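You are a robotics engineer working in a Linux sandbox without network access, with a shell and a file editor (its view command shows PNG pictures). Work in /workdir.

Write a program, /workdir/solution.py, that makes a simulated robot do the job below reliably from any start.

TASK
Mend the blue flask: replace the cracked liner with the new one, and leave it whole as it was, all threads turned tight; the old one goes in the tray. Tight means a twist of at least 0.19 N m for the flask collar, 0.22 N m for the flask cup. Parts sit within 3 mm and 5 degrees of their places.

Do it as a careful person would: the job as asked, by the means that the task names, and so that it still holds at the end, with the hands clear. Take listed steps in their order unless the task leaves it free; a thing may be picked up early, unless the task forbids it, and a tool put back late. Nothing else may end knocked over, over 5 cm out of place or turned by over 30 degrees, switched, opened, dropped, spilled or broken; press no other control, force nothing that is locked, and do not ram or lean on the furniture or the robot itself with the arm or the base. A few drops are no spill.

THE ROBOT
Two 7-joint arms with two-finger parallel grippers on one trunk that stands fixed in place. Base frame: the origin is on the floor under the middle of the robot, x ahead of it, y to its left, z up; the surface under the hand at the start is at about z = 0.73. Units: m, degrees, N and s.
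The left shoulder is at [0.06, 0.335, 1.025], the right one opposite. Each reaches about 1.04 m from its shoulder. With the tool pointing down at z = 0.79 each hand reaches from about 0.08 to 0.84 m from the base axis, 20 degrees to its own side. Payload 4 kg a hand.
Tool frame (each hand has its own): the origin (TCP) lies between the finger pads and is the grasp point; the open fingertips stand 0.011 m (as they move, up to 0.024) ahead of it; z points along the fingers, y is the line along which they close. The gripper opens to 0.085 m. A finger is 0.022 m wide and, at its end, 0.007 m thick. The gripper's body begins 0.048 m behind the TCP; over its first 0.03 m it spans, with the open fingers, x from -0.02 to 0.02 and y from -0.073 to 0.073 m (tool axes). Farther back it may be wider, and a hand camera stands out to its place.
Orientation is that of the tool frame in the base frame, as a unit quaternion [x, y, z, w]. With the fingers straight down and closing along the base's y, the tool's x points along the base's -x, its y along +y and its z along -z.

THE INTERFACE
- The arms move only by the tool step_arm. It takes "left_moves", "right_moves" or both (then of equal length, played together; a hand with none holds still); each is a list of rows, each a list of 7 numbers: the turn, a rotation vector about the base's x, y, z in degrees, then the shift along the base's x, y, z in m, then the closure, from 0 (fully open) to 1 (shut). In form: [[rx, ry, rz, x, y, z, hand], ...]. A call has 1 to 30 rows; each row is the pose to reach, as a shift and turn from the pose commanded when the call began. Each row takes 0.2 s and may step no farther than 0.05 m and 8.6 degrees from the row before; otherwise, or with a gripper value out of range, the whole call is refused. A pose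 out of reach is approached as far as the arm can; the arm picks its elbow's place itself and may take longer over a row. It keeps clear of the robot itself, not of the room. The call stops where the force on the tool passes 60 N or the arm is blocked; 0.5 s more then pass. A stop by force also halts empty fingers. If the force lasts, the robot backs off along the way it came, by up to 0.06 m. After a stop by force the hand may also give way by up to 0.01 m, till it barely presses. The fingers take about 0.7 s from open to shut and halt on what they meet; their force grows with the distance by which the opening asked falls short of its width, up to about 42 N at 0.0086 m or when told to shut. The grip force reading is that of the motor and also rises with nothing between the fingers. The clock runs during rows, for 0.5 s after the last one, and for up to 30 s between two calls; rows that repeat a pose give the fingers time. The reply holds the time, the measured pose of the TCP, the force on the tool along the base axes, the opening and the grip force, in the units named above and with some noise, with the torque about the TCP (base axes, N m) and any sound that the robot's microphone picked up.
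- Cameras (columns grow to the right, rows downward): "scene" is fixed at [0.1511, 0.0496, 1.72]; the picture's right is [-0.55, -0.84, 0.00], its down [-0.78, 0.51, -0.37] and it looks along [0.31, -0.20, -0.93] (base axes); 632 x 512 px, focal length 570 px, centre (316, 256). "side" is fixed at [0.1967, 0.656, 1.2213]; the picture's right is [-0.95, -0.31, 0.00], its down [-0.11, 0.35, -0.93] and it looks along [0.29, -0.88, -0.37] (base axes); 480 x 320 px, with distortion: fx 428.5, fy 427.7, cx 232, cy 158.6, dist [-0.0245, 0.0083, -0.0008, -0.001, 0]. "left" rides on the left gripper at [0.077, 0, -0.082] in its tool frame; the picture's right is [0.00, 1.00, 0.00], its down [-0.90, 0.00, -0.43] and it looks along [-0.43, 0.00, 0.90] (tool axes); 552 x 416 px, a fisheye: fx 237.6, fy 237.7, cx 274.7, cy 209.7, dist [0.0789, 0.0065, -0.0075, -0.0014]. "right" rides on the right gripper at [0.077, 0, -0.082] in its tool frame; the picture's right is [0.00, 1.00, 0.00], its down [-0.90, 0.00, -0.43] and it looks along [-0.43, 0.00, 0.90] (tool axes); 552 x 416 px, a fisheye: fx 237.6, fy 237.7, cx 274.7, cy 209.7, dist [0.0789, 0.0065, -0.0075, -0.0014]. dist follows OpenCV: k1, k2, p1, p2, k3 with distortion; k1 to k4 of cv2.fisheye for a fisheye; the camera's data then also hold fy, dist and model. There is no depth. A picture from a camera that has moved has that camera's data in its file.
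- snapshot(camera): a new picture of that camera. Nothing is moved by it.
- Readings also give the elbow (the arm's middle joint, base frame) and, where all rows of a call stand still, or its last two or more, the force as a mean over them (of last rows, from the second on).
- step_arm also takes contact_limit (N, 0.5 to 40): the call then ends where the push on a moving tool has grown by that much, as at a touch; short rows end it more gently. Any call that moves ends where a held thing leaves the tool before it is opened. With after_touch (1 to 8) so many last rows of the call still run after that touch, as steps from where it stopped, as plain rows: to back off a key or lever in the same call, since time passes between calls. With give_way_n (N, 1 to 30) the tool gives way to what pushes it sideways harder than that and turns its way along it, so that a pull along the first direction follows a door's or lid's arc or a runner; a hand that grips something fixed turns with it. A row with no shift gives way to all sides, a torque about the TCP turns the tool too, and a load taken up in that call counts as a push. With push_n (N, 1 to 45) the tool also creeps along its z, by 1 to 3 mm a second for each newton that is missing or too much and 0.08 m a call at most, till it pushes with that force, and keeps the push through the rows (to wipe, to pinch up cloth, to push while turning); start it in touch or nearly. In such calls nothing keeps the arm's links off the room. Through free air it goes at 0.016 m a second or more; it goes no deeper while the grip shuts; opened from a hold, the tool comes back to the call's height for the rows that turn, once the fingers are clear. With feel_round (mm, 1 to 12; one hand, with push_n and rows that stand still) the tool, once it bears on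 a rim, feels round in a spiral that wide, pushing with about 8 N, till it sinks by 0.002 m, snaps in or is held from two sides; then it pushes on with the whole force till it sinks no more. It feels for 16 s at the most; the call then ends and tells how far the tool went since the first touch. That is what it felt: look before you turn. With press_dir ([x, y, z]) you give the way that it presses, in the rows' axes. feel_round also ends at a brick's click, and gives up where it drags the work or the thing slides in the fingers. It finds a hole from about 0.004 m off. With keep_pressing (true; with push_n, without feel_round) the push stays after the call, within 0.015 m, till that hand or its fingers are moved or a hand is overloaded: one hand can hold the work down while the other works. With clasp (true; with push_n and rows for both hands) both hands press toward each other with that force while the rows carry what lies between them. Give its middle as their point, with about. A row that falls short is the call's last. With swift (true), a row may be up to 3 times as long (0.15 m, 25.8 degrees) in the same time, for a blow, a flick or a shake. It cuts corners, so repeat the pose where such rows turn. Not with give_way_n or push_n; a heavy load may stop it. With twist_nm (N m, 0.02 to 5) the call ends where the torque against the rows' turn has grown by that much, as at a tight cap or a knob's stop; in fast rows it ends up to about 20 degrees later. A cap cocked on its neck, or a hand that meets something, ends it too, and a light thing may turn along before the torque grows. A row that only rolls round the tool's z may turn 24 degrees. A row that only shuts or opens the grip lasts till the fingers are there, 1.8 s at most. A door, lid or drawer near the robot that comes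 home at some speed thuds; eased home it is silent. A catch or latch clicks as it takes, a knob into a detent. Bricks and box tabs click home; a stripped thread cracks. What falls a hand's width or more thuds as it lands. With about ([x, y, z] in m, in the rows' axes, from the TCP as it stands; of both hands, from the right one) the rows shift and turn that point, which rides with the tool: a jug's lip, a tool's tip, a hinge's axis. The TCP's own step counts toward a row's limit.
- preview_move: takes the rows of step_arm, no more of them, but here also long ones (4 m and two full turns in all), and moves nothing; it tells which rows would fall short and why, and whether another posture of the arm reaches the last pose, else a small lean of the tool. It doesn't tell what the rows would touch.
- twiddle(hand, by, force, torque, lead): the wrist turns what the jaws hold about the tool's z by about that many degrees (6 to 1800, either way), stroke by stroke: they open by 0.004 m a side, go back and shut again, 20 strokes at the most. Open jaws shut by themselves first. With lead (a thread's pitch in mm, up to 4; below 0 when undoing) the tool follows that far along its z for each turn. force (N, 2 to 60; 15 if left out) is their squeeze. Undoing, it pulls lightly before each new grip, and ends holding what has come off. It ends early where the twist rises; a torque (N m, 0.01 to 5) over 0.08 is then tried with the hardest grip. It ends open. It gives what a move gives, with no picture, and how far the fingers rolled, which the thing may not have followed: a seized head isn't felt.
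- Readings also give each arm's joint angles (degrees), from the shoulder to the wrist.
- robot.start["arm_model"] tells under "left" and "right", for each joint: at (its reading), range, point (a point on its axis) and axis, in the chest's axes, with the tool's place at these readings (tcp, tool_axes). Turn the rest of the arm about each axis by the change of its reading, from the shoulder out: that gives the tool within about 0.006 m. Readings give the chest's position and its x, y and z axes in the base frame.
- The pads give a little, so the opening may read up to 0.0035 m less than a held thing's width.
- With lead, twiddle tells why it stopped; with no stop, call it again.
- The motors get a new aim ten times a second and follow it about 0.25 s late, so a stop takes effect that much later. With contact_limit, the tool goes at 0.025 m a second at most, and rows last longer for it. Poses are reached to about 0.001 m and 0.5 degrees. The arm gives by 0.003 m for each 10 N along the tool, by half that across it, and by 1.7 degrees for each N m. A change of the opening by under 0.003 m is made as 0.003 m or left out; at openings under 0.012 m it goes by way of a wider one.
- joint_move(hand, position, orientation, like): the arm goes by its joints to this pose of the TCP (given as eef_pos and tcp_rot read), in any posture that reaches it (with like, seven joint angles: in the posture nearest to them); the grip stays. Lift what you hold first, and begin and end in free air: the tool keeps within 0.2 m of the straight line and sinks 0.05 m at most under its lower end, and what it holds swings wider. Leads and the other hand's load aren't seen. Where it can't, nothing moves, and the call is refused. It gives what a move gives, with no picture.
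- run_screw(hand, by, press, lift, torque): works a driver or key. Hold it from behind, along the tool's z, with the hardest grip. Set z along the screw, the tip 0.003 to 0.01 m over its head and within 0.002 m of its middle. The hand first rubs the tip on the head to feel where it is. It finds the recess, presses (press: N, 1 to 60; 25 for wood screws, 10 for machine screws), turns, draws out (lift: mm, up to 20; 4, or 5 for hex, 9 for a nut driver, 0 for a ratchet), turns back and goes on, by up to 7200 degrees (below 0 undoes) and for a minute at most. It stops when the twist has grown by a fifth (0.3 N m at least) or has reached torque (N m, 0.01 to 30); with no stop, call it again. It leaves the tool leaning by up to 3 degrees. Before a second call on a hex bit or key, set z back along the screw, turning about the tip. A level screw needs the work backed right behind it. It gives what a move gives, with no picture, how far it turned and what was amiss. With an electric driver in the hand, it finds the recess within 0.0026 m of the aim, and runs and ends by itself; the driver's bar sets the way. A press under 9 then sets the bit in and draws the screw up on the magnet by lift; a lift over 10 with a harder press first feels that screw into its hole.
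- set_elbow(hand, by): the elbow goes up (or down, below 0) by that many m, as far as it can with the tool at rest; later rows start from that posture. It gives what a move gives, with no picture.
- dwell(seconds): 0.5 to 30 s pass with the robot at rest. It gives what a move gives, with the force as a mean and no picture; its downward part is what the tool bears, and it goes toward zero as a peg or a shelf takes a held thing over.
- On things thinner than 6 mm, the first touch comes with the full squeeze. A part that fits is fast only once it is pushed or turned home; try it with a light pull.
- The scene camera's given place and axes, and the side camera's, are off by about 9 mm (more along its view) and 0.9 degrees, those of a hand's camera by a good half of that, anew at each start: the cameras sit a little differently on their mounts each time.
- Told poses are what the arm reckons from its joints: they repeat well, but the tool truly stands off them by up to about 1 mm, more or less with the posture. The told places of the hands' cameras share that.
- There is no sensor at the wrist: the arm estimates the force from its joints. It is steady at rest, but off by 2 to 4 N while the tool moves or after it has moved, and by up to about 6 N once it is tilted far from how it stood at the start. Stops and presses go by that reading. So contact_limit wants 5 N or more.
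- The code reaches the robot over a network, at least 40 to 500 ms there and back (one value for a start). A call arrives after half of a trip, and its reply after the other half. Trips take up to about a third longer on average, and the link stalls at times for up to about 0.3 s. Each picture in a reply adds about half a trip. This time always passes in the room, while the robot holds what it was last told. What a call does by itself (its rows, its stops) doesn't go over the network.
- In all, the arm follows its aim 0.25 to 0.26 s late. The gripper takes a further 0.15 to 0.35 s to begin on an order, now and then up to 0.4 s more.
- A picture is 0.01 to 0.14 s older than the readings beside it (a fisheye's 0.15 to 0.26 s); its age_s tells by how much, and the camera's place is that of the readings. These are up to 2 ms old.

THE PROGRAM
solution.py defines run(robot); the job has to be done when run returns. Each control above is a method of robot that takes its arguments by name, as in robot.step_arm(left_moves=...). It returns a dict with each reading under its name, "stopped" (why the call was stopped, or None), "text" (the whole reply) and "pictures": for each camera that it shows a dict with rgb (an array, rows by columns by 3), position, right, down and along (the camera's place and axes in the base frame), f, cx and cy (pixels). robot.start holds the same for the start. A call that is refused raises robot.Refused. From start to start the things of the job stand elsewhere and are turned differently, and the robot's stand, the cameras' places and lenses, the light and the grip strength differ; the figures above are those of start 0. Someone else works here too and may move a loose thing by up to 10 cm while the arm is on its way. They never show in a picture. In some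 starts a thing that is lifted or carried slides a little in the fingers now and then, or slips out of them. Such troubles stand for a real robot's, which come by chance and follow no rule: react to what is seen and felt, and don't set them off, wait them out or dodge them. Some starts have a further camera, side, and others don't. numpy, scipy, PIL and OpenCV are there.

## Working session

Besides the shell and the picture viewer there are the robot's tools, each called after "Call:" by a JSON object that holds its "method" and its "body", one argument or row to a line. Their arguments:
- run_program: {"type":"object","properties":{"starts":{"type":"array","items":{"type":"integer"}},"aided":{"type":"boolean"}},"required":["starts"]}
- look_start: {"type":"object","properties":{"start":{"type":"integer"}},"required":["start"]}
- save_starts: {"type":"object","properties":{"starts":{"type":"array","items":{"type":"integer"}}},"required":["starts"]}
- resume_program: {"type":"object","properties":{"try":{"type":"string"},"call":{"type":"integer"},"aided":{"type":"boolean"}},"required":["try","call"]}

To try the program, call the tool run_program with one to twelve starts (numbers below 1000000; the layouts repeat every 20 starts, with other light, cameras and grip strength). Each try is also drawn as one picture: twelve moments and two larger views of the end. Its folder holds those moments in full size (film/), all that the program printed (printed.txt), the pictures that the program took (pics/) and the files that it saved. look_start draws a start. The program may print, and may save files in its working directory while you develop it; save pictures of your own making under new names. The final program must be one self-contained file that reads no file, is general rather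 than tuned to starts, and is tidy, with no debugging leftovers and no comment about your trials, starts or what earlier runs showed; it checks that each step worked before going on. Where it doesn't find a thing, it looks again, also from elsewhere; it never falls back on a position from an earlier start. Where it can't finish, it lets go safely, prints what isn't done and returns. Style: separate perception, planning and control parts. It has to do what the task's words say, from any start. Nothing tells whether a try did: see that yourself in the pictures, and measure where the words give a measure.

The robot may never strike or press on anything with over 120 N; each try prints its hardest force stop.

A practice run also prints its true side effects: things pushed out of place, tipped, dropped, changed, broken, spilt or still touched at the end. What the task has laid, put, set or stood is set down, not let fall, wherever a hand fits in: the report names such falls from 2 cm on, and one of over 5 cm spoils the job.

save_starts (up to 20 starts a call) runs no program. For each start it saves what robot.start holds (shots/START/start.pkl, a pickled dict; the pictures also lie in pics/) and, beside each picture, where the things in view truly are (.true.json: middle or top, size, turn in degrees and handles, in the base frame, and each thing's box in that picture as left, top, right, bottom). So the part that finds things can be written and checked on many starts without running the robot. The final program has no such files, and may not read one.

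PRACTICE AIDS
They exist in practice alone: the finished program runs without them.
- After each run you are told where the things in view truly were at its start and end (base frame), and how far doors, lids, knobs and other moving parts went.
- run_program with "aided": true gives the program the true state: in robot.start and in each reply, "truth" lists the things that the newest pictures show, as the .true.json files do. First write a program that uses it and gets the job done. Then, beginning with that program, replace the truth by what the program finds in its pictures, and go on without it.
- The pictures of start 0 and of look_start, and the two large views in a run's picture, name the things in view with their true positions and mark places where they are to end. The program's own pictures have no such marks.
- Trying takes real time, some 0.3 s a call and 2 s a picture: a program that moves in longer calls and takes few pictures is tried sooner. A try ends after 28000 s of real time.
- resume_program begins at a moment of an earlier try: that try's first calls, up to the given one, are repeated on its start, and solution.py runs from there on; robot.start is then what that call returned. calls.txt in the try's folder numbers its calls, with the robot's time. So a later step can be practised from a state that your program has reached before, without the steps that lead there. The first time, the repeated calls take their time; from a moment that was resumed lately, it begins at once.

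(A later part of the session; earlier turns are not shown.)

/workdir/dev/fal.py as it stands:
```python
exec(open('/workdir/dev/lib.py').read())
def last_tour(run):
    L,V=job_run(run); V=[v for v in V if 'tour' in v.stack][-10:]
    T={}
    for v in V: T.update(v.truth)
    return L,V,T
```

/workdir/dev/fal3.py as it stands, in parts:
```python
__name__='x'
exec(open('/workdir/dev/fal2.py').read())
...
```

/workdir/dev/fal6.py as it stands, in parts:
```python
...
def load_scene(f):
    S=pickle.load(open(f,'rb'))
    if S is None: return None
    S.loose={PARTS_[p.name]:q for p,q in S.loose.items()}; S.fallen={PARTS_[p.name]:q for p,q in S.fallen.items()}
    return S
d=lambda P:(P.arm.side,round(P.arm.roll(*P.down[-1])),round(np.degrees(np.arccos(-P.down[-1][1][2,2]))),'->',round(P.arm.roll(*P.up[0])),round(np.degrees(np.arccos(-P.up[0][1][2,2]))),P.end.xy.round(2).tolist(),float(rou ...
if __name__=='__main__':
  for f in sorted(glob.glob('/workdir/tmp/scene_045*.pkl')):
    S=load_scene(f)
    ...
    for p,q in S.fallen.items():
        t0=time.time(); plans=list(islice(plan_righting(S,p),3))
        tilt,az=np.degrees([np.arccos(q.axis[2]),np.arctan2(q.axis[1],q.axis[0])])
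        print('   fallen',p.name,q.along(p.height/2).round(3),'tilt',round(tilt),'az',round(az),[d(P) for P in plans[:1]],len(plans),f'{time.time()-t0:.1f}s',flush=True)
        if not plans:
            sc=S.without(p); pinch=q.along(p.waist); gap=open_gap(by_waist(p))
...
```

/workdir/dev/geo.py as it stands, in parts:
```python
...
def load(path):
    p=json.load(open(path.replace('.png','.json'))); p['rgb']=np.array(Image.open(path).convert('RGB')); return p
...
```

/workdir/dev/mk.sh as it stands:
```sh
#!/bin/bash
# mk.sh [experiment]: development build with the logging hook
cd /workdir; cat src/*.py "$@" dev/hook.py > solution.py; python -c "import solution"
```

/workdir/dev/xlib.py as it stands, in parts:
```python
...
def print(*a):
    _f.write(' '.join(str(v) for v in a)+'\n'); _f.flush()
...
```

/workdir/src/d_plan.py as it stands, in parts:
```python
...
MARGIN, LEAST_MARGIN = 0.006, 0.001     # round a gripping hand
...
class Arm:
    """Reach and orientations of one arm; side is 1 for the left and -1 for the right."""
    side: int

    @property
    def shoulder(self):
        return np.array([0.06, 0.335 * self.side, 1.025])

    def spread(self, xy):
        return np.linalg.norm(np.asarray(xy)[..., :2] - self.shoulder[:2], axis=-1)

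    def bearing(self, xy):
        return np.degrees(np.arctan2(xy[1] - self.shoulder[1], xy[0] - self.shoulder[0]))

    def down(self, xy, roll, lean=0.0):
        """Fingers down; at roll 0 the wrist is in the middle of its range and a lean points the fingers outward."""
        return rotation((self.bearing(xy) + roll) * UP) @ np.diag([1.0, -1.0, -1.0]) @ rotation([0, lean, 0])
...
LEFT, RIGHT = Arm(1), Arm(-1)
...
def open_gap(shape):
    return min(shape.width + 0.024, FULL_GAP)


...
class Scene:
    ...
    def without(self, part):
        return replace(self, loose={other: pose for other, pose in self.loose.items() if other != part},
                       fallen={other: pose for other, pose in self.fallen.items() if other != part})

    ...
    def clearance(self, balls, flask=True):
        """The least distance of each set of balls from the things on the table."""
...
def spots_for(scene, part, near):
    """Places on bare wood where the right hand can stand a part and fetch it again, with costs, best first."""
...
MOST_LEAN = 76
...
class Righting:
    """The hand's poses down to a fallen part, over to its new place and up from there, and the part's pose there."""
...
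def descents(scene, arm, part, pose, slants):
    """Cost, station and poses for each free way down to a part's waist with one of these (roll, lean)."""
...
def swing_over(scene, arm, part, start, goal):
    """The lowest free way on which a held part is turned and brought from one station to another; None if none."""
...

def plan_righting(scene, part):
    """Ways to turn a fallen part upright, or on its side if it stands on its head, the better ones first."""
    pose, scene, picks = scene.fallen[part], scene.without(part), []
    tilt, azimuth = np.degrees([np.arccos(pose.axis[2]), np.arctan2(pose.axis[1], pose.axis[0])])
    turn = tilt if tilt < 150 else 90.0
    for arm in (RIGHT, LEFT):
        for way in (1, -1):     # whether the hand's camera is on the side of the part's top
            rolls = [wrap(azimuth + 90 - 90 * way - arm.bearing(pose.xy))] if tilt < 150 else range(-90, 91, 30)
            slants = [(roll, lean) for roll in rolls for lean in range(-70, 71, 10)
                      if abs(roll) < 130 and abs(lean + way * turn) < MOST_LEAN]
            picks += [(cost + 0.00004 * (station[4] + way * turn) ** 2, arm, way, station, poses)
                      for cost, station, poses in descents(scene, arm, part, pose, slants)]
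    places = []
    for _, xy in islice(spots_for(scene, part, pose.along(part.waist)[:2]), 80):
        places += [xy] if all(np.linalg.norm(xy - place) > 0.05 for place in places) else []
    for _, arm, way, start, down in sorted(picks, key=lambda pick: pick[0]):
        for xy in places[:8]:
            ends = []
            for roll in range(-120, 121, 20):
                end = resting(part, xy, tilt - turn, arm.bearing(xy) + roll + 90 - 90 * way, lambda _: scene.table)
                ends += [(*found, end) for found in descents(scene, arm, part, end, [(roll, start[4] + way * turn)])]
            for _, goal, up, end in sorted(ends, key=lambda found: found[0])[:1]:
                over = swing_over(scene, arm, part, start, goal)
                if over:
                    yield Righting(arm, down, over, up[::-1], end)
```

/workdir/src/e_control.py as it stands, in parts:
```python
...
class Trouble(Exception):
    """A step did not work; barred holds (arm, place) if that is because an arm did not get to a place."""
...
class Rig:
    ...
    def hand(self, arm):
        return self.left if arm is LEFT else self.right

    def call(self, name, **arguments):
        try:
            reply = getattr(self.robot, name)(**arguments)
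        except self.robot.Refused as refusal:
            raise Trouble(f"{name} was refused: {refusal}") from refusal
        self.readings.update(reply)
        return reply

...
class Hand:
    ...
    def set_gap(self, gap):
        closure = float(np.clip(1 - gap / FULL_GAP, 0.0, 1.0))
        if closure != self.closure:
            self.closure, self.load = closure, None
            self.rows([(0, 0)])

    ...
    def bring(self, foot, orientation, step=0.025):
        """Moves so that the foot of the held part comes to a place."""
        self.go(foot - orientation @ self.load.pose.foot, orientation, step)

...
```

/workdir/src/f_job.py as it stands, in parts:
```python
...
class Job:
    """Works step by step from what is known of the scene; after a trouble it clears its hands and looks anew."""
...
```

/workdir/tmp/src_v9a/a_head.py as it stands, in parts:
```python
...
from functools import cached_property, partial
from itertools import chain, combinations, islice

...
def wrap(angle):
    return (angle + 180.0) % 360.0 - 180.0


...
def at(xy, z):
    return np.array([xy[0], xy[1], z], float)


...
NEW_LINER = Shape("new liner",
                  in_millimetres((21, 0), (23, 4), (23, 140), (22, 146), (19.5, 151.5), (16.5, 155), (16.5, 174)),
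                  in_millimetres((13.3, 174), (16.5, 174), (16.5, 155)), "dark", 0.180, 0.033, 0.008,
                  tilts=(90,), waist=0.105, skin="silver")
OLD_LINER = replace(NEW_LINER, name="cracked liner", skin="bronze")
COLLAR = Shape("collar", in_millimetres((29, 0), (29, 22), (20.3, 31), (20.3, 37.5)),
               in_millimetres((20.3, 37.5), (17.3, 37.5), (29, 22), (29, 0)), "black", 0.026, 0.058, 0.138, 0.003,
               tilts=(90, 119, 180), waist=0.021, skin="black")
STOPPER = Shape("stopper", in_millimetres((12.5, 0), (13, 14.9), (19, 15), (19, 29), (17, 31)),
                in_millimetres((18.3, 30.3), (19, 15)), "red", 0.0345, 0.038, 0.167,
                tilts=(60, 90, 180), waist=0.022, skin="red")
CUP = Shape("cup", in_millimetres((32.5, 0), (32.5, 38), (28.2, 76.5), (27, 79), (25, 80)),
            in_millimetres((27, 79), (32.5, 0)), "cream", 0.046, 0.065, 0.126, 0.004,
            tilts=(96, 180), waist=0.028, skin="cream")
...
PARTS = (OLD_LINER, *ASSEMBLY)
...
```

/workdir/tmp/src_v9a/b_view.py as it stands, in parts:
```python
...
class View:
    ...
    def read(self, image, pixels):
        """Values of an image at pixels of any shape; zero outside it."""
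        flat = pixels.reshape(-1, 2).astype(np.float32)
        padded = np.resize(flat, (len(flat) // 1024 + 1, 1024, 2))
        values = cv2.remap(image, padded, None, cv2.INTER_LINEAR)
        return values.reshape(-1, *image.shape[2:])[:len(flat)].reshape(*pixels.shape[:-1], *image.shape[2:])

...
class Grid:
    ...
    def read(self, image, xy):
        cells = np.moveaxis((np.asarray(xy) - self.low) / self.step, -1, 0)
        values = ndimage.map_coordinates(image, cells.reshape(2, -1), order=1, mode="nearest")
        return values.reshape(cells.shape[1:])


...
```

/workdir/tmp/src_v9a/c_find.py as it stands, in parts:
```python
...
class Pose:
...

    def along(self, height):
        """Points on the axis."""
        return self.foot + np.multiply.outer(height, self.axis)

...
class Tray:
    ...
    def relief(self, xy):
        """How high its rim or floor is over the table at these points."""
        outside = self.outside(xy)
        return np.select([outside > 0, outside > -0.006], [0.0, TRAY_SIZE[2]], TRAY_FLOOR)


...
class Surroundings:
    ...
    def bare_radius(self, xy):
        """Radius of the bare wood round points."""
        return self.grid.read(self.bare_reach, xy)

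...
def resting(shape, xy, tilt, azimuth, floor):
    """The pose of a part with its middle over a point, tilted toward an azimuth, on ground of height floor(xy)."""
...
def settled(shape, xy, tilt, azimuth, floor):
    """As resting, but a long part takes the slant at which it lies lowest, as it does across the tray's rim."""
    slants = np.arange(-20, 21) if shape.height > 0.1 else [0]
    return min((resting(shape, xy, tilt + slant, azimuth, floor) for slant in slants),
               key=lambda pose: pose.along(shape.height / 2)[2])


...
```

```bash
cd /workdir; python - <<'EOF'
P='src/d_plan.py'
s=open(P).read()
a=s.index('def plan_righting(')
s=s[:a]+'''def plan_turning(scene, part, turn):
    """Ways to take a fallen part to a free place, turned toward upright by an angle; the better ones first."""
    pose, scene, picks, places = scene.fallen[part], scene.without(part), [], []
    azimuth = np.degrees(np.arctan2(pose.axis[1], pose.axis[0]))
    for arm, way in product((RIGHT, LEFT), (1, -1)):    # way is 1 with the camera on the side of the part's top
        rolls = [wrap(azimuth + 90 - 90 * way - arm.bearing(pose.xy))] if pose.tilt < 150 else range(-120, 121, 30)
        slants = [(roll, lean) for roll, lean in product(rolls, range(-70, 71, 10))
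                  if abs(roll) < 130 and abs(lean + way * turn) < MOST_LEAN]
        picks += [(cost + 0.00004 * (start[4] + way * turn) ** 2, arm, way, start, down)
                  for cost, start, down in descents(scene, arm, part, pose, slants)]
    for _, xy in islice(spots_for(scene, part, pose.along(part.waist)[:2]), 100 if picks else 0):
        if all(np.linalg.norm(xy - place) > 0.05 for place in places):
            places.append(xy)
    for (_, arm, way, start, down), xy in product(sorted(picks, key=lambda pick: pick[0])[:12], places):
        ends = []
        for roll in range(-120, 121, 30):
            end = resting(part, xy, pose.tilt - turn, arm.bearing(xy) + roll + 90 - 90 * way, lambda _: scene.table)
            ends += [(*found, end) for found in descents(scene, arm, part, end, [(roll, start[4] + way * turn)])]
        for _, goal, up, end in sorted(ends, key=lambda found: found[0])[:3]:
            over = swing_over(scene, arm, part, start, goal)
            if over and (end.tilt < 1 or lies_free(scene, part, end)):
                yield Righting(arm, down, over, up[::-1], end)


def plan_righting(scene, part):
    """Ways to turn a fallen part upright, or from its head onto its side, or else to lay it where that can be done."""
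    tilt = scene.fallen[part].tilt
    turn = tilt if tilt < 150 else 90.0
    for scene in (scene, replace(scene, margin=LEAST_MARGIN)):
        yield from islice(plan_turning(scene, part, turn), 15)
        shifts = islice(plan_turning(scene, part, 0.0), 60)
        yield from (shift for shift in shifts
                    if any(plan_turning(replace(scene, fallen={**scene.fallen, part: shift.end}), part, turn)))
'''
s=s.replace('''def plan_turning(''','''def lies_free(scene, part, pose):
    """Whether there is room on bare wood for a part at a pose that is not upright."""
    points = pose.along(np.linspace(0, part.height, 8))
    return (scene.clearance(np.column_stack([points, np.full(8, part.radius)])) > 0.015
            and scene.surroundings.bare_radius(points[:, :2]).min() > 0.04)


def plan_turning(''')
open(P,'w').write(s)
def sub(path, old, new, count=1):
    s=open(path).read()
    assert s.count(old)==count, (path, old, s.count(old))
    open(path,'w').write(s.replace(old,new))
sub('src/a_head.py','combinations, islice','combinations, islice, product')
sub('src/c_find.py','''    def along(self, height):''','''    @property
    def tilt(self):
        return np.degrees(np.arccos(np.clip(self.axis[2], -1.0, 1.0)))

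    def along(self, height):''')
sub('dev/fal6.py',"float(round(P.over[0][0][2]-S.table,2)))","float(round(P.over[0][0][2]-S.table,2)),'tilt',round(P.end.tilt))")
sub('dev/fal6.py',"plans=list(islice(plan_righting(S,p),3))","plans=list(islice(plan_righting(S,p),1))")
sub('dev/fal6.py',"        if not plans:","        if 0:")
EOF
timeout 500 python dev/fal6.py 2>&1 | cut -c1-300
```

```text
start4000.pkl flask [ 0.59 -0.05] tray [ 0.52 -0.29] 0 {'stopper': array([ 0.44, -0.  ]), 'cracked liner': array([ 0.52, -0.29])}
   fallen new liner [0.46 0.23 0.75] tilt 90 az 85 [(1, -70, 40, '->', -59, 50, [0.38, 0.12], 0.14, 'tilt', 0)] 1 0.2s
   fallen collar [ 0.39 -0.17  0.75] tilt 180 az 0 [(1, 30, 50, '->', -59, 40, [0.37, -0.18], 0.06, 'tilt', 90)] 1 0.3s
   fallen cup [ 0.49 -0.17  0.76] tilt 96 az -60 [(1, -12, 0, '->', 30, 0, [0.34, 0.09], 0.17, 'tilt', 96)] 1 0.4s
start4001.pkl flask [0.31 0.14] tray [ 0.47 -0.04] 174 {'new liner': array([0.44, 0.1 ]), 'collar': array([ 0.3 , -0.11]), 'cup': array([0.29, 0.06]), 'cracked liner': array([ 0.47, -0.04])}
   fallen stopper [ 0.56 -0.17  0.75] tilt 60 az -10 [(-1, -29, 0, '->', 30, 60, [0.54, -0.18], 0.06, 'tilt', 0)] 1 0.1s
start4005.pkl flask [0.44 0.1 ] tray [ 0.42 -0.19] 0 {'cracked liner': array([ 0.41, -0.19])}
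   fallen new liner [0.2  0.01 0.75] tilt 90 az -115 [(1, -61, 50, '->', -30, 40, [0.26, -0.04], 0.13, 'tilt', 0)] 1 0.2s
   fallen collar [0.55 0.04 0.75] tilt 180 az 0 [(1, 30, 0, '->', 0, 0, [0.34, 0.0], 0.27, 'tilt', 180)] 1 0.9s
   fallen stopper [ 0.39 -0.09  0.74] tilt 180 az 0 [(-1, 30, 30, '->', -61, 60, [0.39, -0.05], 0.06, 'tilt', 90)] 1 0.3s
   fallen cup [ 0.49 -0.03  0.76] tilt 96 az -40 [(1, 1, 0, '->', -30, 0, [0.29, 0.18], 0.29, 'tilt', 96)] 1 0.6s
start4007.pkl flask [0.49 0.02] tray [ 0.41 -0.19] 0 {'new liner': array([0.38, 0.12]), 'collar': array([ 0.57, -0.24])}
   fallen cracked liner [ 0.34 -0.18  0.78] tilt 77 az 175 [(1, 51, 30, '->', -59, 47, [0.34, -0.06], 0.22, 'tilt', 0)] 1 0.1s
   fallen stopper [0.26 0.07 0.75] tilt 180 az 0 [(1, 0, 40, '->', 61, 50, [0.24, 0.06], 0.14, 'tilt', 90)] 1 0.3s
/workdir/dev/fal6.py:9: RuntimeWarning: invalid value encountered in arccos
  d=lambda P:(P.arm.side,round(P.arm.roll(*P.down[-1])),round(np.degrees(np.arccos(-P.down[-1][1][2,2]))),'->',round(P.arm.roll(*P.up[0])),round(np.degrees(np.arccos(-P.up[0][1][2,2]))),P.end.xy.round(2).tolist(),float(round(P.over[0][0][2]-S.table,2)),'tilt',round(P.end.tilt))
Traceback (most recent call last):
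  File "/workdir/dev/fal6.py", line 18, in <module>
    print('   fallen',p.name,q.along(p.height/2).round(3),'tilt',round(tilt),'az',round(az),[d(P) for P in plans[:1]],len(plans),f'{time.time()-t0:.1f}s',flush=True)
                                                                                             ~^^^
  File "/workdir/dev/fal6.py", line 9, in <lambda>
    d=lambda P:(P.arm.side,round(P.arm.roll(*P.down[-1])),round(np.degrees(np.arccos(-P.down[-1][1][2,2]))),'->',round(P.arm.roll(*P.up[0])),round(np.degrees(np.arccos(-P.up[0][1][2,2]))),P.end.xy.round(2).tolist(),float(round(P.over[0][0][2]-S.table,2)),'tilt',round(P.end.tilt))
                                                          ~~~~~^^^^^^^^^^^^^^^^^^^^^^^^^^^^^^^^^^^^^^^^^^^^
ValueError: cannot convert float NaN to integer
```

```bash
cd /workdir; sed -i 's/np.arccos(-P.down\[-1\]\[1\]\[2,2\])/np.arccos(min(1,-P.down[-1][1][2,2]))/; s/np.arccos(-P.up\[0\]\[1\]\[2,2\])/np.arccos(min(1,-P.up[0][1][2,2]))/' dev/fal6.py; timeout 300 python dev/fal6.py 2>&1 | tail -7 | cut -c1-200
cat > dev/fal7.py <<'EOF'
__name__='x'
exec(open('/workdir/dev/fal6.py').read())
__name__='__main__'
rng=np.random.default_rng(0); res=[]
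import __main__
for f in sorted(glob.glob('/workdir/tmp/scene_045*.pkl')):
    S=load_scene(f)
    if S is None: continue
    for k in range(25):
        p=PARTS[rng.integers(5)]; sc=replace(S.without(p),fallen={})
        while True:
            xy=sc.flask.xy+rng.normal(0,0.12,2); tilt=p.tilts[rng.integers(len(p.tilts))]
            q=settled(p,xy,tilt,rng.uniform(0,360),lambda xy:sc.table+sc.tray.relief(xy))
            pts=q.along(np.linspace(0,p.height,8))
            if sc.clearance(np.column_stack([pts,np.full(8,p.radius)]))>-0.002 and sc.surroundings.bare_radius(xy)>0.02: break
        t0=time.time(); P=next(plan_righting(replace(sc,fallen={p:q}),p),None); t=time.time()-t0
        kind='none' if P is None else 'shift' if abs(P.end.tilt-q.tilt)<1 else 'turn'
        res.append((p.name,kind,t))
        if P is None: print(f[-8:-4],p.name,xy,tilt,'room',round(1000*sc.clearance(np.column_stack([pts,np.full(8,p.radius)]))),f'{t:.1f}s',flush=True)
from collections import Counter
print(sorted(Counter((a,b) for a,b,_ in res).items()),max(t for *_,t in res))
EOF
sed -i "s/^__name__='x'$/_lib=1/; /^__name__='__main__'$/d" dev/fal7.py; sed -i "s/^if __name__=='__main__':/if '_lib' not in globals():/" dev/fal6.py; timeout 500 python dev/fal7.py
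```

```text
   fallen stopper [0.26 0.07 0.75] tilt 180 az 0 [(1, 0, 40, '->', 61, 50, [0.24, 0.06], 0.14, 'tilt', 90)] 1 0.3s
   fallen cup [ 0.26 -0.09  0.76] tilt 96 az -160 [(1, 80, 0, '->', 30, 0, [0.29, -0.04], 0.17, 'tilt', 96)] 1 0.5s
start4010.pkl flask [0.39 0.06] tray [ 0.47 -0.13] 63 {'new liner': array([0.28, 0.16]), 'cracked liner': array([ 0.47, -0.14])}
   fallen collar [0.46 0.15 0.75] tilt 180 az 0 [(1, 0, 40, '->', -61, 50, [0.52, 0.06], 0.06, 'tilt', 90)] 1 0.2s
   fallen stopper [0.31 0.01 0.75] tilt 60 az 40 [(1, -86, 20, '->', -89, 20, [0.25, -0.01], 0.06, 'tilt', 60)] 1 0.5s
   fallen cup [ 0.2  -0.07  0.76] tilt 96 az 130 [(-1, 74, 50, '->', 61, 46, [0.3, -0.06], 0.09, 'tilt', 0)] 1 0.2s
start4012.pkl flask [0.38 0.17] tray [ 0.42 -0.19] 0 {'new liner': array([ 0.36, -0.02]), 'stopper': array([0.28, 0.09]), 'collar': array([ 0.5 , -0.06]), 'cup': array([0.48, 0.04]), 'cracked liner': 
4000 cup [0.69 0.13] 96 room 92 0.0s
4000 new liner [0.81 0.11] 90 room 5 0.0s
4000 new liner [0.64 0.  ] 90 room 2 0.0s
4000 stopper [0.67 0.02] 180 room 14 0.2s
4000 cup [0.69 0.09] 180 room 62 0.2s
4000 new liner [ 0.66 -0.07] 90 room 0 0.0s
4001 cracked liner [0.28 0.34] 90 room 12 0.6s
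4001 collar [0.59 0.06] 180 room 3 0.5s
4001 new liner [0.36 0.24] 90 room 48 5.3s
4005 cracked liner [0.42 0.16] 90 room 3 0.1s
4005 cracked liner [0.36 0.07] 90 room 5 0.1s
4005 new liner [0.43 0.03] 90 room 2 0.1s
4007 collar [0.59 0.09] 119 room -1 0.0s
4007 cracked liner [0.32 0.11] 90 room 15 0.1s
4007 collar [ 0.35 -0.19] 90 room 7 0.0s
4007 new liner [ 0.49 -0.06] 90 room 6 0.1s
4010 new liner [0.43 0.09] 90 room -1 0.1s
4010 stopper [0.32 0.03] 60 room 20 0.1s
4010 new liner [0.35 0.11] 90 room 5 0.1s
4012 collar [0.43 0.21] 119 room 0 0.0s
4012 collar [0.45 0.22] 119 room 27 0.0s
4012 cracked liner [0.3  0.28] 90 room 17 0.0s
4012 stopper [0.34 0.01] 90 room 1 0.1s
[(('collar', 'none'), 5), (('collar', 'shift'), 6), (('collar', 'turn'), 24), (('cracked liner', 'none'), 5), (('cracked liner', 'shift'), 6), (('cracked liner', 'turn'), 12), (('cup', 'none'), 2), (('cup', 'shift'), 7), (('cup', 'turn'), 24), (('new liner', 'none'), 8), (('new liner', 'shift'), 4), (('new liner', 'turn'), 18), (('stopper', 'none'), 3), (('stopper', 'shift'), 4), (('stopper', 'turn'), 22)] 5.312361717224121
```

```bash
cd /workdir; cat > dev/x_tip2.py <<'EOF'


# ---- development only: tips one part over during the job, then lets the program go on
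import random as _random
_carry, _plan = Job.carry, {}
def _tipping_carry(self, hand, xy, orientation, height):
    if not _plan:
        rng = _random.Random(int(abs(self.rig.robot.start['right_eef_pos'][0]) * 1e5) + 11)
        _plan.update(rng=rng, part=rng.choice([CUP, CUP, COLLAR, STOPPER, NEW_LINER, OLD_LINER]), done=False)
    part, rng, scene = hand.load.part, _plan['rng'], self.scene
    if part is not _plan['part'] or _plan['done']:
        return _carry(self, hand, xy, orientation, height)
    _plan['done'] = True
    spots = [p for _, p in islice(spots_for(scene, part, scene.flask.xy), 40)]
    xy = xy if part is OLD_LINER or not spots else rng.choice(spots)
    roll = rng.uniform(-90, 90)
    _carry(self, hand, xy, hand.arm.down(xy, roll, hand.load.lean), height)
    tall = part.height > 0.1
    lean = rng.choice([-1, 1]) * rng.uniform(18, 22) if tall else rng.uniform(25, 40)
    hand.bring(at(xy, scene.table + 0.2), hand.arm.down(xy, roll, lean))
    hand.bring(at(xy, scene.table + (0.03 if tall else rng.uniform(0.08, 0.16))), hand.orientation)
    hand.set_gap(open_gap(part))
    self.rig.call('dwell', seconds=3)
    print('TEST DROP', part.name, np.round(xy, 2))
    raise Trouble(f"the {part.name} was dropped for the test")
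Job.carry = _tipping_carry
EOF
dev/mk.sh dev/x_tip2.py
```

```text
(no output)
```

Call:
{"method": "run_program", "body": {
  "starts": [4100,4101,4102,4103,4105,4107,4110,4114]
}}

```text
start 4100: the program ran to its end; ended at 680 s after 358 calls; force stops 0; side effects: none; picture: runs/047_start4100/film.png
truly, at the start (base frame, m): flask casing middle [0.593, -0.05, 0.805], turned -63.0 degrees; new liner middle [0.469, 0.129, 0.817], turned -103.0 degrees; flask cup middle [0.593, -0.05, 0.896], turned -63.0 degrees; tray top [0.515, -0.29, 0.734], turned -90.0 degrees; tray middle [0.515, -0.29, 0.745], turned -90.0 degrees; lemon box middle [0.565, 0.305, 0.739], turned -4.0 degrees
truly, at the end (base frame, m): flask casing middle [0.593, -0.049, 0.805], turned -63.0 degrees; new liner middle [0.593, -0.05, 0.825], turned 131.0 degrees; flask cup middle [0.593, -0.049, 0.896], turned 25.0 degrees; cracked liner middle [0.519, -0.294, 0.821], turned 5.0 degrees; tray top [0.515, -0.29, 0.734], turned -90.0 degrees; lemon box middle [0.565, 0.305, 0.739], turned -4.0 degrees; tray middle [0.515, -0.29, 0.745], turned -90.0 degrees; leaflet middle [0.787, -0.216, 0.863], turned -88.0 degrees; lime box middle [0.585, 0.385, 0.739], turned 3.0 degrees
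truly, parts that move: teal mailer right inner wall turns from 90 (shut) to 0 (open) degrees: -0 at the start, -0 to -0 on the way, -0 at the end; teal mailer right wall top turns from 90 (shut) to 0 (open) degrees: -0 at the start, -0 to -0 on the way, -0 at the end; teal mailer right outer wall turns from 90 (shut) to 0 (open) degrees: -0 at the start, -0 to -0 on the way, -0 at the end; teal mailer right front ear turns from 90 (shut) to 0 (open) degrees: -0 at the start, -0 to -0 on the way, -0 at the end; teal mailer right back ear turns from 90 (shut) to 0 (open) degrees: 0 at the start, 0 to 0 on the way, 0 at the end; teal mailer right lid wing turns from 90 (shut) to 0 (open) degrees: 0 at the start, 0 to 0 on the way, 0 at the end
TEST DROP collar [0.36 0.  ]
Trouble: the collar was dropped for the test.
Done: the flask is mended and the cracked liner is in the tray.

start 4101: the program ran to its end; ended at 928 s after 412 calls; force stops 0; side effects: none; picture: runs/047_start4101/film.png
truly, at the start (base frame, m): flask casing middle [0.311, 0.143, 0.805], turned -142.0 degrees; new liner middle [0.428, 0.115, 0.817], turned -56.0 degrees; flask cup middle [0.311, 0.143, 0.896], turned -142.0 degrees; tray top [0.464, -0.04, 0.734], turned 83.0 degrees; tray middle [0.464, -0.04, 0.745], turned 83.0 degrees; lemon box middle [0.465, 0.405, 0.739], turned -4.0 degrees; lime box middle [0.485, 0.485, 0.739], turned 3.0 degrees
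truly, at the end (base frame, m): flask casing middle [0.311, 0.143, 0.805], turned -141.0 degrees; new liner middle [0.396, -0.023, 0.769], turned 29.0 degrees; flask stopper middle [0.38, -0.16, 0.745], turned -70.0 degrees; flask collar middle [0.28, -0.1, 0.748], turned -129.0 degrees; flask cup middle [0.279, 0.0, 0.77], turned 1.0 degrees; cracked liner middle [0.465, -0.041, 0.821], turned -72.0 degrees; tray top [0.464, -0.042, 0.734], turned 84.0 degrees; lemon box middle [0.465, 0.405, 0.739], turned -4.0 degrees; lime box middle [0.485, 0.485, 0.739], turned 3.0 degrees; teal mailer right inner wall middle [0.345, 0.508, 0.731], turned to -0.0 degrees (shut 90.0, open 0.0); tray middle [0.464, -0.042, 0.745], turned 84.0 degrees; teal mailer right wall top middle [0.345, 0.535, 0.731], turned to -0.0 degrees (shut 90.0, open 0.0)
truly, parts that move: teal mailer right inner wall turns from 90 (shut) to 0 (open) degrees: -0 at the start, -0 to -0 on the way, -0 at the end; teal mailer right wall top turns from 90 (shut) to 0 (open) degrees: -0 at the start, -0 to -0 on the way, -0 at the end; teal mailer right outer wall turns from 90 (shut) to 0 (open) degrees: -0 at the start, -0 to -0 on the way, -0 at the end; teal mailer right front ear turns from 90 (shut) to 0 (open) degrees: -0 at the start, -0 to -0 on the way, -0 at the end; teal mailer right back ear turns from 90 (shut) to 0 (open) degrees: 0 at the start, 0 to 0 on the way, 0 at the end; teal mailer right lid wing turns from 90 (shut) to 0 (open) degrees: 0 at the start, 0 to 0 on the way, 0 at the end; teal mailer front wall turns from 90 (shut) to 0 (open) degrees: 0 at the start, 0 to 0 on the way, 0 at the end; teal mailer back wall turns from 90 (shut) to 0 (open) degrees: -0 at the start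, -0 to -0 on the way, -0 at the end
TEST DROP new liner [0.42 0.12]
Trouble: the new liner was dropped for the test.
Trouble: the new liner cannot be gripped where it lies.
Trouble: the new liner cannot be gripped where it lies.
Trouble: the new liner cannot be gripped where it lies.
Trouble: the new liner cannot be gripped where it lies.
Trouble: the new liner cannot be gripped where it lies.
Trouble: the new liner cannot be gripped where it lies.
Trouble: the new liner cannot be gripped where it lies.
Trouble: the new liner cannot be gripped where it lies.
Trouble: the new liner cannot be gripped where it lies.
Trouble: the new liner cannot be gripped where it lies.
Trouble: the new liner cannot be gripped where it lies.
Not done: the new liner is not known to be in place on the flask.
Not done: the collar is not known to be in place on the flask.
Not done: the stopper is not known to be in place on the flask.
Not done: the cup is not known to be in place on the flask.
Not done: the cracked liner is not known to be in the tray.

start 4102: the program ran to its end; ended at 383 s after 209 calls; force stops 0; side effects: none; picture: runs/047_start4102/film.png
truly, at the start (base frame, m): flask casing middle [0.514, 0.096, 0.805], turned -117.0 degrees; new liner middle [0.464, 0.196, 0.817], turned -163.0 degrees; flask cup middle [0.514, 0.096, 0.896], turned -117.0 degrees; tray top [0.415, -0.19, 0.734], turned -90.0 degrees; tray middle [0.415, -0.19, 0.745], turned -90.0 degrees
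truly, at the end (base frame, m): flask casing middle [0.479, 0.059, 0.805], turned -117.0 degrees; new liner middle [0.339, 0.122, 0.817], turned 179.0 degrees; flask stopper middle [0.56, -0.061, 0.745], turned -42.0 degrees; flask collar middle [0.28, 0.0, 0.748], turned -120.0 degrees; flask cup middle [0.374, -0.011, 0.77], turned 15.0 degrees; cracked liner middle [0.396, -0.17, 0.774], turned 14.0 degrees; tray top [0.415, -0.195, 0.734], turned -89.0 degrees; tray middle [0.415, -0.195, 0.745], turned -89.0 degrees
truly, parts that move: teal mailer right inner wall turns from 90 (shut) to 0 (open) degrees: -0 at the start, -0 to -0 on the way, -0 at the end; teal mailer right wall top turns from 90 (shut) to 0 (open) degrees: -0 at the start, -0 to -0 on the way, -0 at the end; teal mailer right back ear turns from 90 (shut) to 0 (open) degrees: 0 at the start, 0 to 0 on the way, 0 at the end; teal mailer right lid wing turns from 90 (shut) to 0 (open) degrees: 0 at the start, 0 to 0 on the way, 0 at the end; teal mailer right outer wall turns from 90 (shut) to 0 (open) degrees: -0 at the start, -0 to -0 on the way, -0 at the end; teal mailer right front ear turns from 90 (shut) to 0 (open) degrees: -0 at the start, -0 to -0 on the way, -0 at the end
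TEST DROP cracked liner [ 0.42 -0.19]
Trouble: the cracked liner was dropped for the test.
Trouble: the left hand fell short of a pose.
Trouble: the right hand fell short of a pose.
Trouble: the right hand fell short of a pose.
Trouble: the right hand fell short of a pose.
Trouble: the right hand fell short of a pose.
Trouble: the right hand fell short of a pose.
Trouble: the right hand fell short of a pose.
Trouble: the right hand fell short of a pose.
Trouble: the right hand fell short of a pose.
Trouble: the right hand fell short of a pose.
Trouble: the right hand fell short of a pose.
Not done: the new liner is not known to be in place on the flask.
Not done: the collar is not known to be in place on the flask.
Not done: the stopper is not known to be in place on the flask.
Not done: the cup is not known to be in place on the flask.
Not done: the cracked liner is not known to be in the tray.

start 4103: the program ran to its end; ended at 1372 s after 681 calls; force stops 0; side effects: vac cup is still touched; picture: runs/047_start4103/film.png
truly, at the start (base frame, m): flask casing middle [0.468, -0.076, 0.805], turned -37.0 degrees; new liner middle [0.589, -0.082, 0.817], turned -54.0 degrees; flask cup middle [0.468, -0.076, 0.896], turned -37.0 degrees; tray top [0.465, -0.29, 0.734], turned -90.0 degrees; lemon box middle [0.515, 0.305, 0.739], turned -4.0 degrees; tray middle [0.465, -0.29, 0.745], turned -90.0 degrees; leaflet middle [0.755, 0.014, 0.863], turned -88.0 degrees
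truly, at the end (base frame, m): flask casing middle [0.469, -0.076, 0.805], turned -40.0 degrees; new liner middle [0.468, -0.076, 0.825], turned -89.0 degrees; flask stopper middle [0.468, -0.077, 0.912], turned 53.0 degrees; flask collar middle [0.469, -0.076, 0.887], turned 78.0 degrees; flask cup middle [0.2, -0.041, 0.743], turned 42.0 degrees; cracked liner middle [0.465, -0.292, 0.821], turned 26.0 degrees; tray top [0.465, -0.29, 0.734], turned -90.0 degrees; tray middle [0.465, -0.29, 0.745], turned -90.0 degrees; lemon box middle [0.515, 0.305, 0.739], turned -4.0 degrees; lime box middle [0.535, 0.385, 0.739], turned 3.0 degrees; teal mailer right inner wall middle [0.395, 0.408, 0.731], turned to -0.0 degrees (shut 90.0, open 0.0); teal mailer right wall top middle [0.395, 0.435, 0.731], turned to -0.0 degrees (shut 90.0, open 0.0); teal mailer right outer wall middle [0.395, 0.462, 0.731], turned to -0.0 degrees (shut 90.0, open 0.0); teal mailer right back ear middle [0.467, 0.469, 0.731], turned to 0.0 degrees (shut 90.0, open 0.0)
truly, parts that move: teal mailer right inner wall turns from 90 (shut) to 0 (open) degrees: -0 at the start, -0 to -0 on the way, -0 at the end; teal mailer right wall top turns from 90 (shut) to 0 (open) degrees: -0 at the start, -0 to -0 on the way, -0 at the end; teal mailer right outer wall turns from 90 (shut) to 0 (open) degrees: -0 at the start, -0 to -0 on the way, -0 at the end; teal mailer right back ear turns from 90 (shut) to 0 (open) degrees: 0 at the start, 0 to 0 on the way, 0 at the end; teal mailer right front ear turns from 90 (shut) to 0 (open) degrees: -0 at the start, -0 to -0 on the way, -0 at the end; teal mailer right lid wing turns from 90 (shut) to 0 (open) degrees: 0 at the start, 0 to 0 on the way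, 0 at the end
TEST DROP cup [ 0.36 -0.12]
Trouble: the cup was dropped for the test.
Trouble: the cup is not found.
Trouble: the cup is not found.
Trouble: the cup is not found.
Trouble: the cup cannot be gripped where it lies.
Trouble: the cup is not found.
Trouble: the cup is not found.
Trouble: the cup cannot be gripped where it lies.
Trouble: the cup is not found.
Trouble: the cup is not found.
Trouble: the cup is not found.
Trouble: the cup is not found.
Not done: the cup is not known to be in place on the flask.
Not done: the cracked liner is not known to be in the tray.

start 4105: the program ran to its end; ended at 837 s after 431 calls; force stops 0; side effects: none; picture: runs/047_start4105/film.png
truly, at the start (base frame, m): flask casing middle [0.453, 0.132, 0.805], turned -162.0 degrees; new liner middle [0.33, 0.096, 0.817], turned -113.0 degrees; flask cup middle [0.453, 0.132, 0.896], turned -162.0 degrees; tray top [0.415, -0.19, 0.734], turned -90.0 degrees; leaflet middle [0.672, 0.069, 0.863], turned -96.0 degrees; tray middle [0.415, -0.19, 0.745], turned -90.0 degrees
truly, at the end (base frame, m): flask casing middle [0.454, 0.134, 0.805], turned -166.0 degrees; new liner middle [0.454, 0.133, 0.825], turned 127.0 degrees; flask cup middle [0.454, 0.134, 0.896], turned 43.0 degrees; cracked liner middle [0.417, -0.194, 0.821], turned -101.0 degrees; lemon box middle [0.465, 0.405, 0.739], turned -4.0 degrees; leaflet middle [0.672, 0.069, 0.863], turned -96.0 degrees; lime box middle [0.485, 0.485, 0.739], turned 3.0 degrees; tray middle [0.415, -0.19, 0.745], turned -90.0 degrees; teal mailer right inner wall middle [0.345, 0.508, 0.731], turned to -0.0 degrees (shut 90.0, open 0.0); teal mailer right wall top middle [0.345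, 0.535, 0.731], turned to -0.0 degrees (shut 90.0, open 0.0); teal mailer right back ear middle [0.417, 0.569, 0.731], turned to 0.0 degrees (shut 90.0, open 0.0); teal mailer right outer wall middle [0.345, 0.562, 0.731], turned to -0.0 degrees (shut 90.0, open 0.0); teal mailer right lid wing middle [0.493, 0.577, 0.731], turned to 0.0 degrees (shut 90.0, open 0.0); teal mailer right front ear middle [0.272, 0.569, 0.731], turned to -0.0 degrees (shut 90.0, open 0.0)
truly, parts that move: teal mailer right inner wall turns from 90 (shut) to 0 (open) degrees: -0 at the start, -0 to -0 on the way, -0 at the end; teal mailer right wall top turns from 90 (shut) to 0 (open) degrees: -0 at the start, -0 to -0 on the way, -0 at the end; teal mailer right back ear turns from 90 (shut) to 0 (open) degrees: 0 at the start, 0 to 0 on the way, 0 at the end; teal mailer right outer wall turns from 90 (shut) to 0 (open) degrees: -0 at the start, -0 to -0 on the way, -0 at the end; teal mailer right lid wing turns from 90 (shut) to 0 (open) degrees: 0 at the start, 0 to 0 on the way, 0 at the end; teal mailer right front ear turns from 90 (shut) to 0 (open) degrees: -0 at the start, -0 to -0 on the way, -0 at the end; teal mailer lid turns from 90 (shut) to 0 (open) degrees: -0 at the start, -0 to -0 on the way, -0 at the end; teal mailer tuck flap turns from 90 (shut) to 0 (open) degrees: -0 at the start, -0 to -0 on the way, -0 at the end
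TEST DROP cup [ 0.42 -0.06]
Trouble: the cup was dropped for the test.
Done: the flask is mended and the cracked liner is in the tray.

start 4107: the program ran to its end; ended at 867 s after 496 calls; force stops 0; side effects: none; picture: runs/047_start4107/film.png
truly, at the start (base frame, m): flask casing middle [0.494, 0.02, 0.805], turned -12.0 degrees; new liner middle [0.4, 0.175, 0.817], turned -158.0 degrees; flask cup middle [0.494, 0.02, 0.896], turned -12.0 degrees; tray top [0.415, -0.19, 0.734], turned -90.0 degrees; lemon box middle [0.465, 0.405, 0.739], turned -4.0 degrees
truly, at the end (base frame, m): flask casing middle [0.493, 0.021, 0.805], turned -10.0 degrees; new liner middle [0.493, 0.022, 0.825], turned 89.0 degrees; flask cup middle [0.493, 0.021, 0.896], turned -128.0 degrees; cracked liner middle [0.417, -0.192, 0.821], turned -146.0 degrees; tray top [0.416, -0.188, 0.734], turned -89.0 degrees; leaflet middle [0.716, 0.073, 0.863], turned -91.0 degrees; lemon box middle [0.465, 0.405, 0.739], turned -4.0 degrees; tray middle [0.416, -0.188, 0.745], turned -89.0 degrees; lime box middle [0.485, 0.485, 0.739], turned 3.0 degrees
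truly, parts that move: teal mailer right inner wall turns from 90 (shut) to 0 (open) degrees: -0 at the start, -0 to -0 on the way, -0 at the end; teal mailer right wall top turns from 90 (shut) to 0 (open) degrees: -0 at the start, -0 to -0 on the way, -0 at the end; teal mailer right outer wall turns from 90 (shut) to 0 (open) degrees: -0 at the start, -0 to -0 on the way, -0 at the end; teal mailer right back ear turns from 90 (shut) to 0 (open) degrees: 0 at the start, 0 to 0 on the way, 0 at the end; teal mailer right front ear turns from 90 (shut) to 0 (open) degrees: -0 at the start, -0 to -0 on the way, -0 at the end; teal mailer right lid wing turns from 90 (shut) to 0 (open) degrees: 0 at the start, 0 to 0 on the way, 0 at the end
TEST DROP cracked liner [ 0.42 -0.19]
Trouble: the cracked liner was dropped for the test.
Trouble: the cracked liner has slipped out of the right hand.
Done: the flask is mended and the cracked liner is in the tray.

start 4110: the program ran to its end; ended at 2184 s after 1139 calls; force stops 0; side effects: none; picture: runs/047_start4110/film.png
truly, at the start (base frame, m): flask casing middle [0.385, 0.064, 0.805], turned -71.0 degrees; new liner middle [0.482, 0.164, 0.817], turned -47.0 degrees; flask cup middle [0.385, 0.064, 0.896], turned -71.0 degrees; tray top [0.468, -0.137, 0.734], turned -27.0 degrees; tray middle [0.468, -0.137, 0.745], turned -27.0 degrees; leaflet middle [0.751, -0.19, 0.863], turned -91.0 degrees; lemon box middle [0.465, 0.305, 0.739], turned -4.0 degrees
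truly, at the end (base frame, m): flask casing middle [0.384, 0.064, 0.805], turned -73.0 degrees; new liner middle [0.384, 0.063, 0.825], turned -85.0 degrees; flask stopper middle [0.572, -0.208, 0.747], turned -99.0 degrees; flask collar middle [0.322, 0.137, 0.748], turned 104.0 degrees; flask cup middle [0.32, -0.06, 0.77], turned 74.0 degrees; cracked liner middle [0.469, -0.137, 0.821], turned 100.0 degrees; tray top [0.468, -0.137, 0.734], turned -27.0 degrees; lemon box middle [0.465, 0.305, 0.739], turned -4.0 degrees; teal mailer right inner wall middle [0.345, 0.408, 0.731], turned to -0.0 degrees (shut 90.0, open 0.0); teal mailer right wall top middle [0.345, 0.435, 0.731], turned to -0.0 degrees (shut 90.0, open 0.0); lime box middle [0.485, 0.385, 0.739], turned 3.0 degrees; teal mailer right outer wall middle [0.345, 0.462, 0.731], turned to -0.0 degrees (shut 90.0, open 0.0); teal mailer right front ear middle [0.273, 0.469, 0.731], turned to -0.0 degrees (shut 90.0, open 0.0); teal mailer right back ear middle [0.417, 0.469, 0.731], turned to 0.0 degrees (shut 90.0, open 0.0); teal mailer right lid wing middle [0.493, 0.477, 0.731], turned to 0.0 degrees (shut 90.0, open 0.0); tray middle [0.468, -0.137, 0.745], turned -27.0 degrees
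truly, parts that move: teal mailer right inner wall turns from 90 (shut) to 0 (open) degrees: -0 at the start, -0 to -0 on the way, -0 at the end; teal mailer right wall top turns from 90 (shut) to 0 (open) degrees: -0 at the start, -0 to -0 on the way, -0 at the end; teal mailer right back ear turns from 90 (shut) to 0 (open) degrees: 0 at the start, 0 to 0 on the way, 0 at the end; teal mailer right outer wall turns from 90 (shut) to 0 (open) degrees: -0 at the start, -0 to -0 on the way, -0 at the end; teal mailer right lid wing turns from 90 (shut) to 0 (open) degrees: 0 at the start, 0 to 0 on the way, 0 at the end; teal mailer right front ear turns from 90 (shut) to 0 (open) degrees: -0 at the start, -0 to -0 on the way, -0 at the end; teal mailer lid turns from 90 (shut) to 0 (open) degrees: -0 at the start, -0 to -0 on the way, -0 at the end; teal mailer back wall turns from 90 (shut) to 0 (open) degrees: -0 at the start, -0 to -0 on the way, -0 at the end
TEST DROP stopper [ 0.58 -0.22]
Trouble: the stopper was dropped for the test.
Trouble: the collar does not keep its place.
Trouble: the right hand fell short of a pose.
Trouble: the right hand fell short of a pose.
Trouble: the right hand fell short of a pose.
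Trouble: the right hand fell short of a pose.
Trouble: the right hand fell short of a pose.
Trouble: the right hand fell short of a pose.
Trouble: the right hand fell short of a pose.
Trouble: the right hand fell short of a pose.
Trouble: the right hand fell short of a pose.
Trouble: the right hand fell short of a pose.
Not done: the collar is not known to be in place on the flask.
Not done: the stopper is not known to be in place on the flask.
Not done: the cup is not known to be in place on the flask.
Not done: the cracked liner is not known to be in the tray.

start 4114: the program ran to its end; ended at 307 s after 165 calls; force stops 0; side effects: none; picture: runs/047_start4114/film.png
truly, at the start (base frame, m): flask casing middle [0.51, 0.164, 0.805], turned -94.0 degrees; new liner middle [0.527, 0.247, 0.817], turned 124.0 degrees; flask cup middle [0.51, 0.164, 0.896], turned -94.0 degrees; tray top [0.328, 0.045, 0.734], turned 18.0 degrees; leaflet middle [0.722, -0.097, 0.863], turned -91.0 degrees; tray middle [0.328, 0.045, 0.745], turned 18.0 degrees
truly, at the end (base frame, m): flask casing middle [0.439, 0.101, 0.805], turned -96.0 degrees; new liner middle [0.52, -0.02, 0.817], turned 36.0 degrees; flask stopper middle [0.439, 0.1, 0.912], turned -97.0 degrees; flask collar middle [0.439, 0.101, 0.887], turned -96.0 degrees; flask cup middle [0.359, -0.139, 0.77], turned 133.0 degrees; cracked liner middle [0.439, 0.1, 0.825], turned -97.0 degrees; tray top [0.328, 0.045, 0.734], turned 18.0 degrees; tray middle [0.328, 0.045, 0.745], turned 18.0 degrees; leaflet middle [0.722, -0.097, 0.863], turned -91.0 degrees
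truly, parts that move: teal mailer right inner wall turns from 90 (shut) to 0 (open) degrees: -0 at the start, -0 to -0 on the way, -0 at the end; teal mailer right wall top turns from 90 (shut) to 0 (open) degrees: -0 at the start, -0 to -0 on the way, -0 at the end; teal mailer right lid wing turns from 90 (shut) to 0 (open) degrees: 0 at the start, 0 to 0 on the way, 0 at the end; teal mailer right back ear turns from 90 (shut) to 0 (open) degrees: 0 at the start, 0 to 0 on the way, 0 at the end; teal mailer right outer wall turns from 90 (shut) to 0 (open) degrees: -0 at the start, -0 to -0 on the way, -0 at the end; teal mailer right front ear turns from 90 (shut) to 0 (open) degrees: -0 at the start, -0 to -0 on the way, -0 at the end; teal mailer lid turns from 90 (shut) to 0 (open) degrees: -0 at the start, -0 to -0 on the way, -0 at the end; teal mailer back wall turns from 90 (shut) to 0 (open) degrees: -0 at the start, -0 to -0 on the way, -0 at the end
TEST DROP cup [ 0.42 -0.16]
Trouble: the cup was dropped for the test.
Trouble: the left hand fell short of a pose.
Trouble: the right hand fell short of a pose.
Trouble: the right hand fell short of a pose.
Trouble: the right hand fell short of a pose.
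Trouble: the right hand fell short of a pose.
Trouble: the right hand fell short of a pose.
Trouble: the right hand fell short of a pose.
Trouble: the right hand fell short of a pose.
Trouble: the right hand fell short of a pose.
Trouble: the right hand fell short of a pose.
Trouble: the right hand fell short of a pose.
Not done: the new liner is not known to be in place on the flask.
Not done: the collar is not known to be in place on the flask.
Not done: the stopper is not known to be in place on the flask.
Not done: the cup is not known to be in place on the flask.
Not done: the cracked liner is not known to be in the tray.
```

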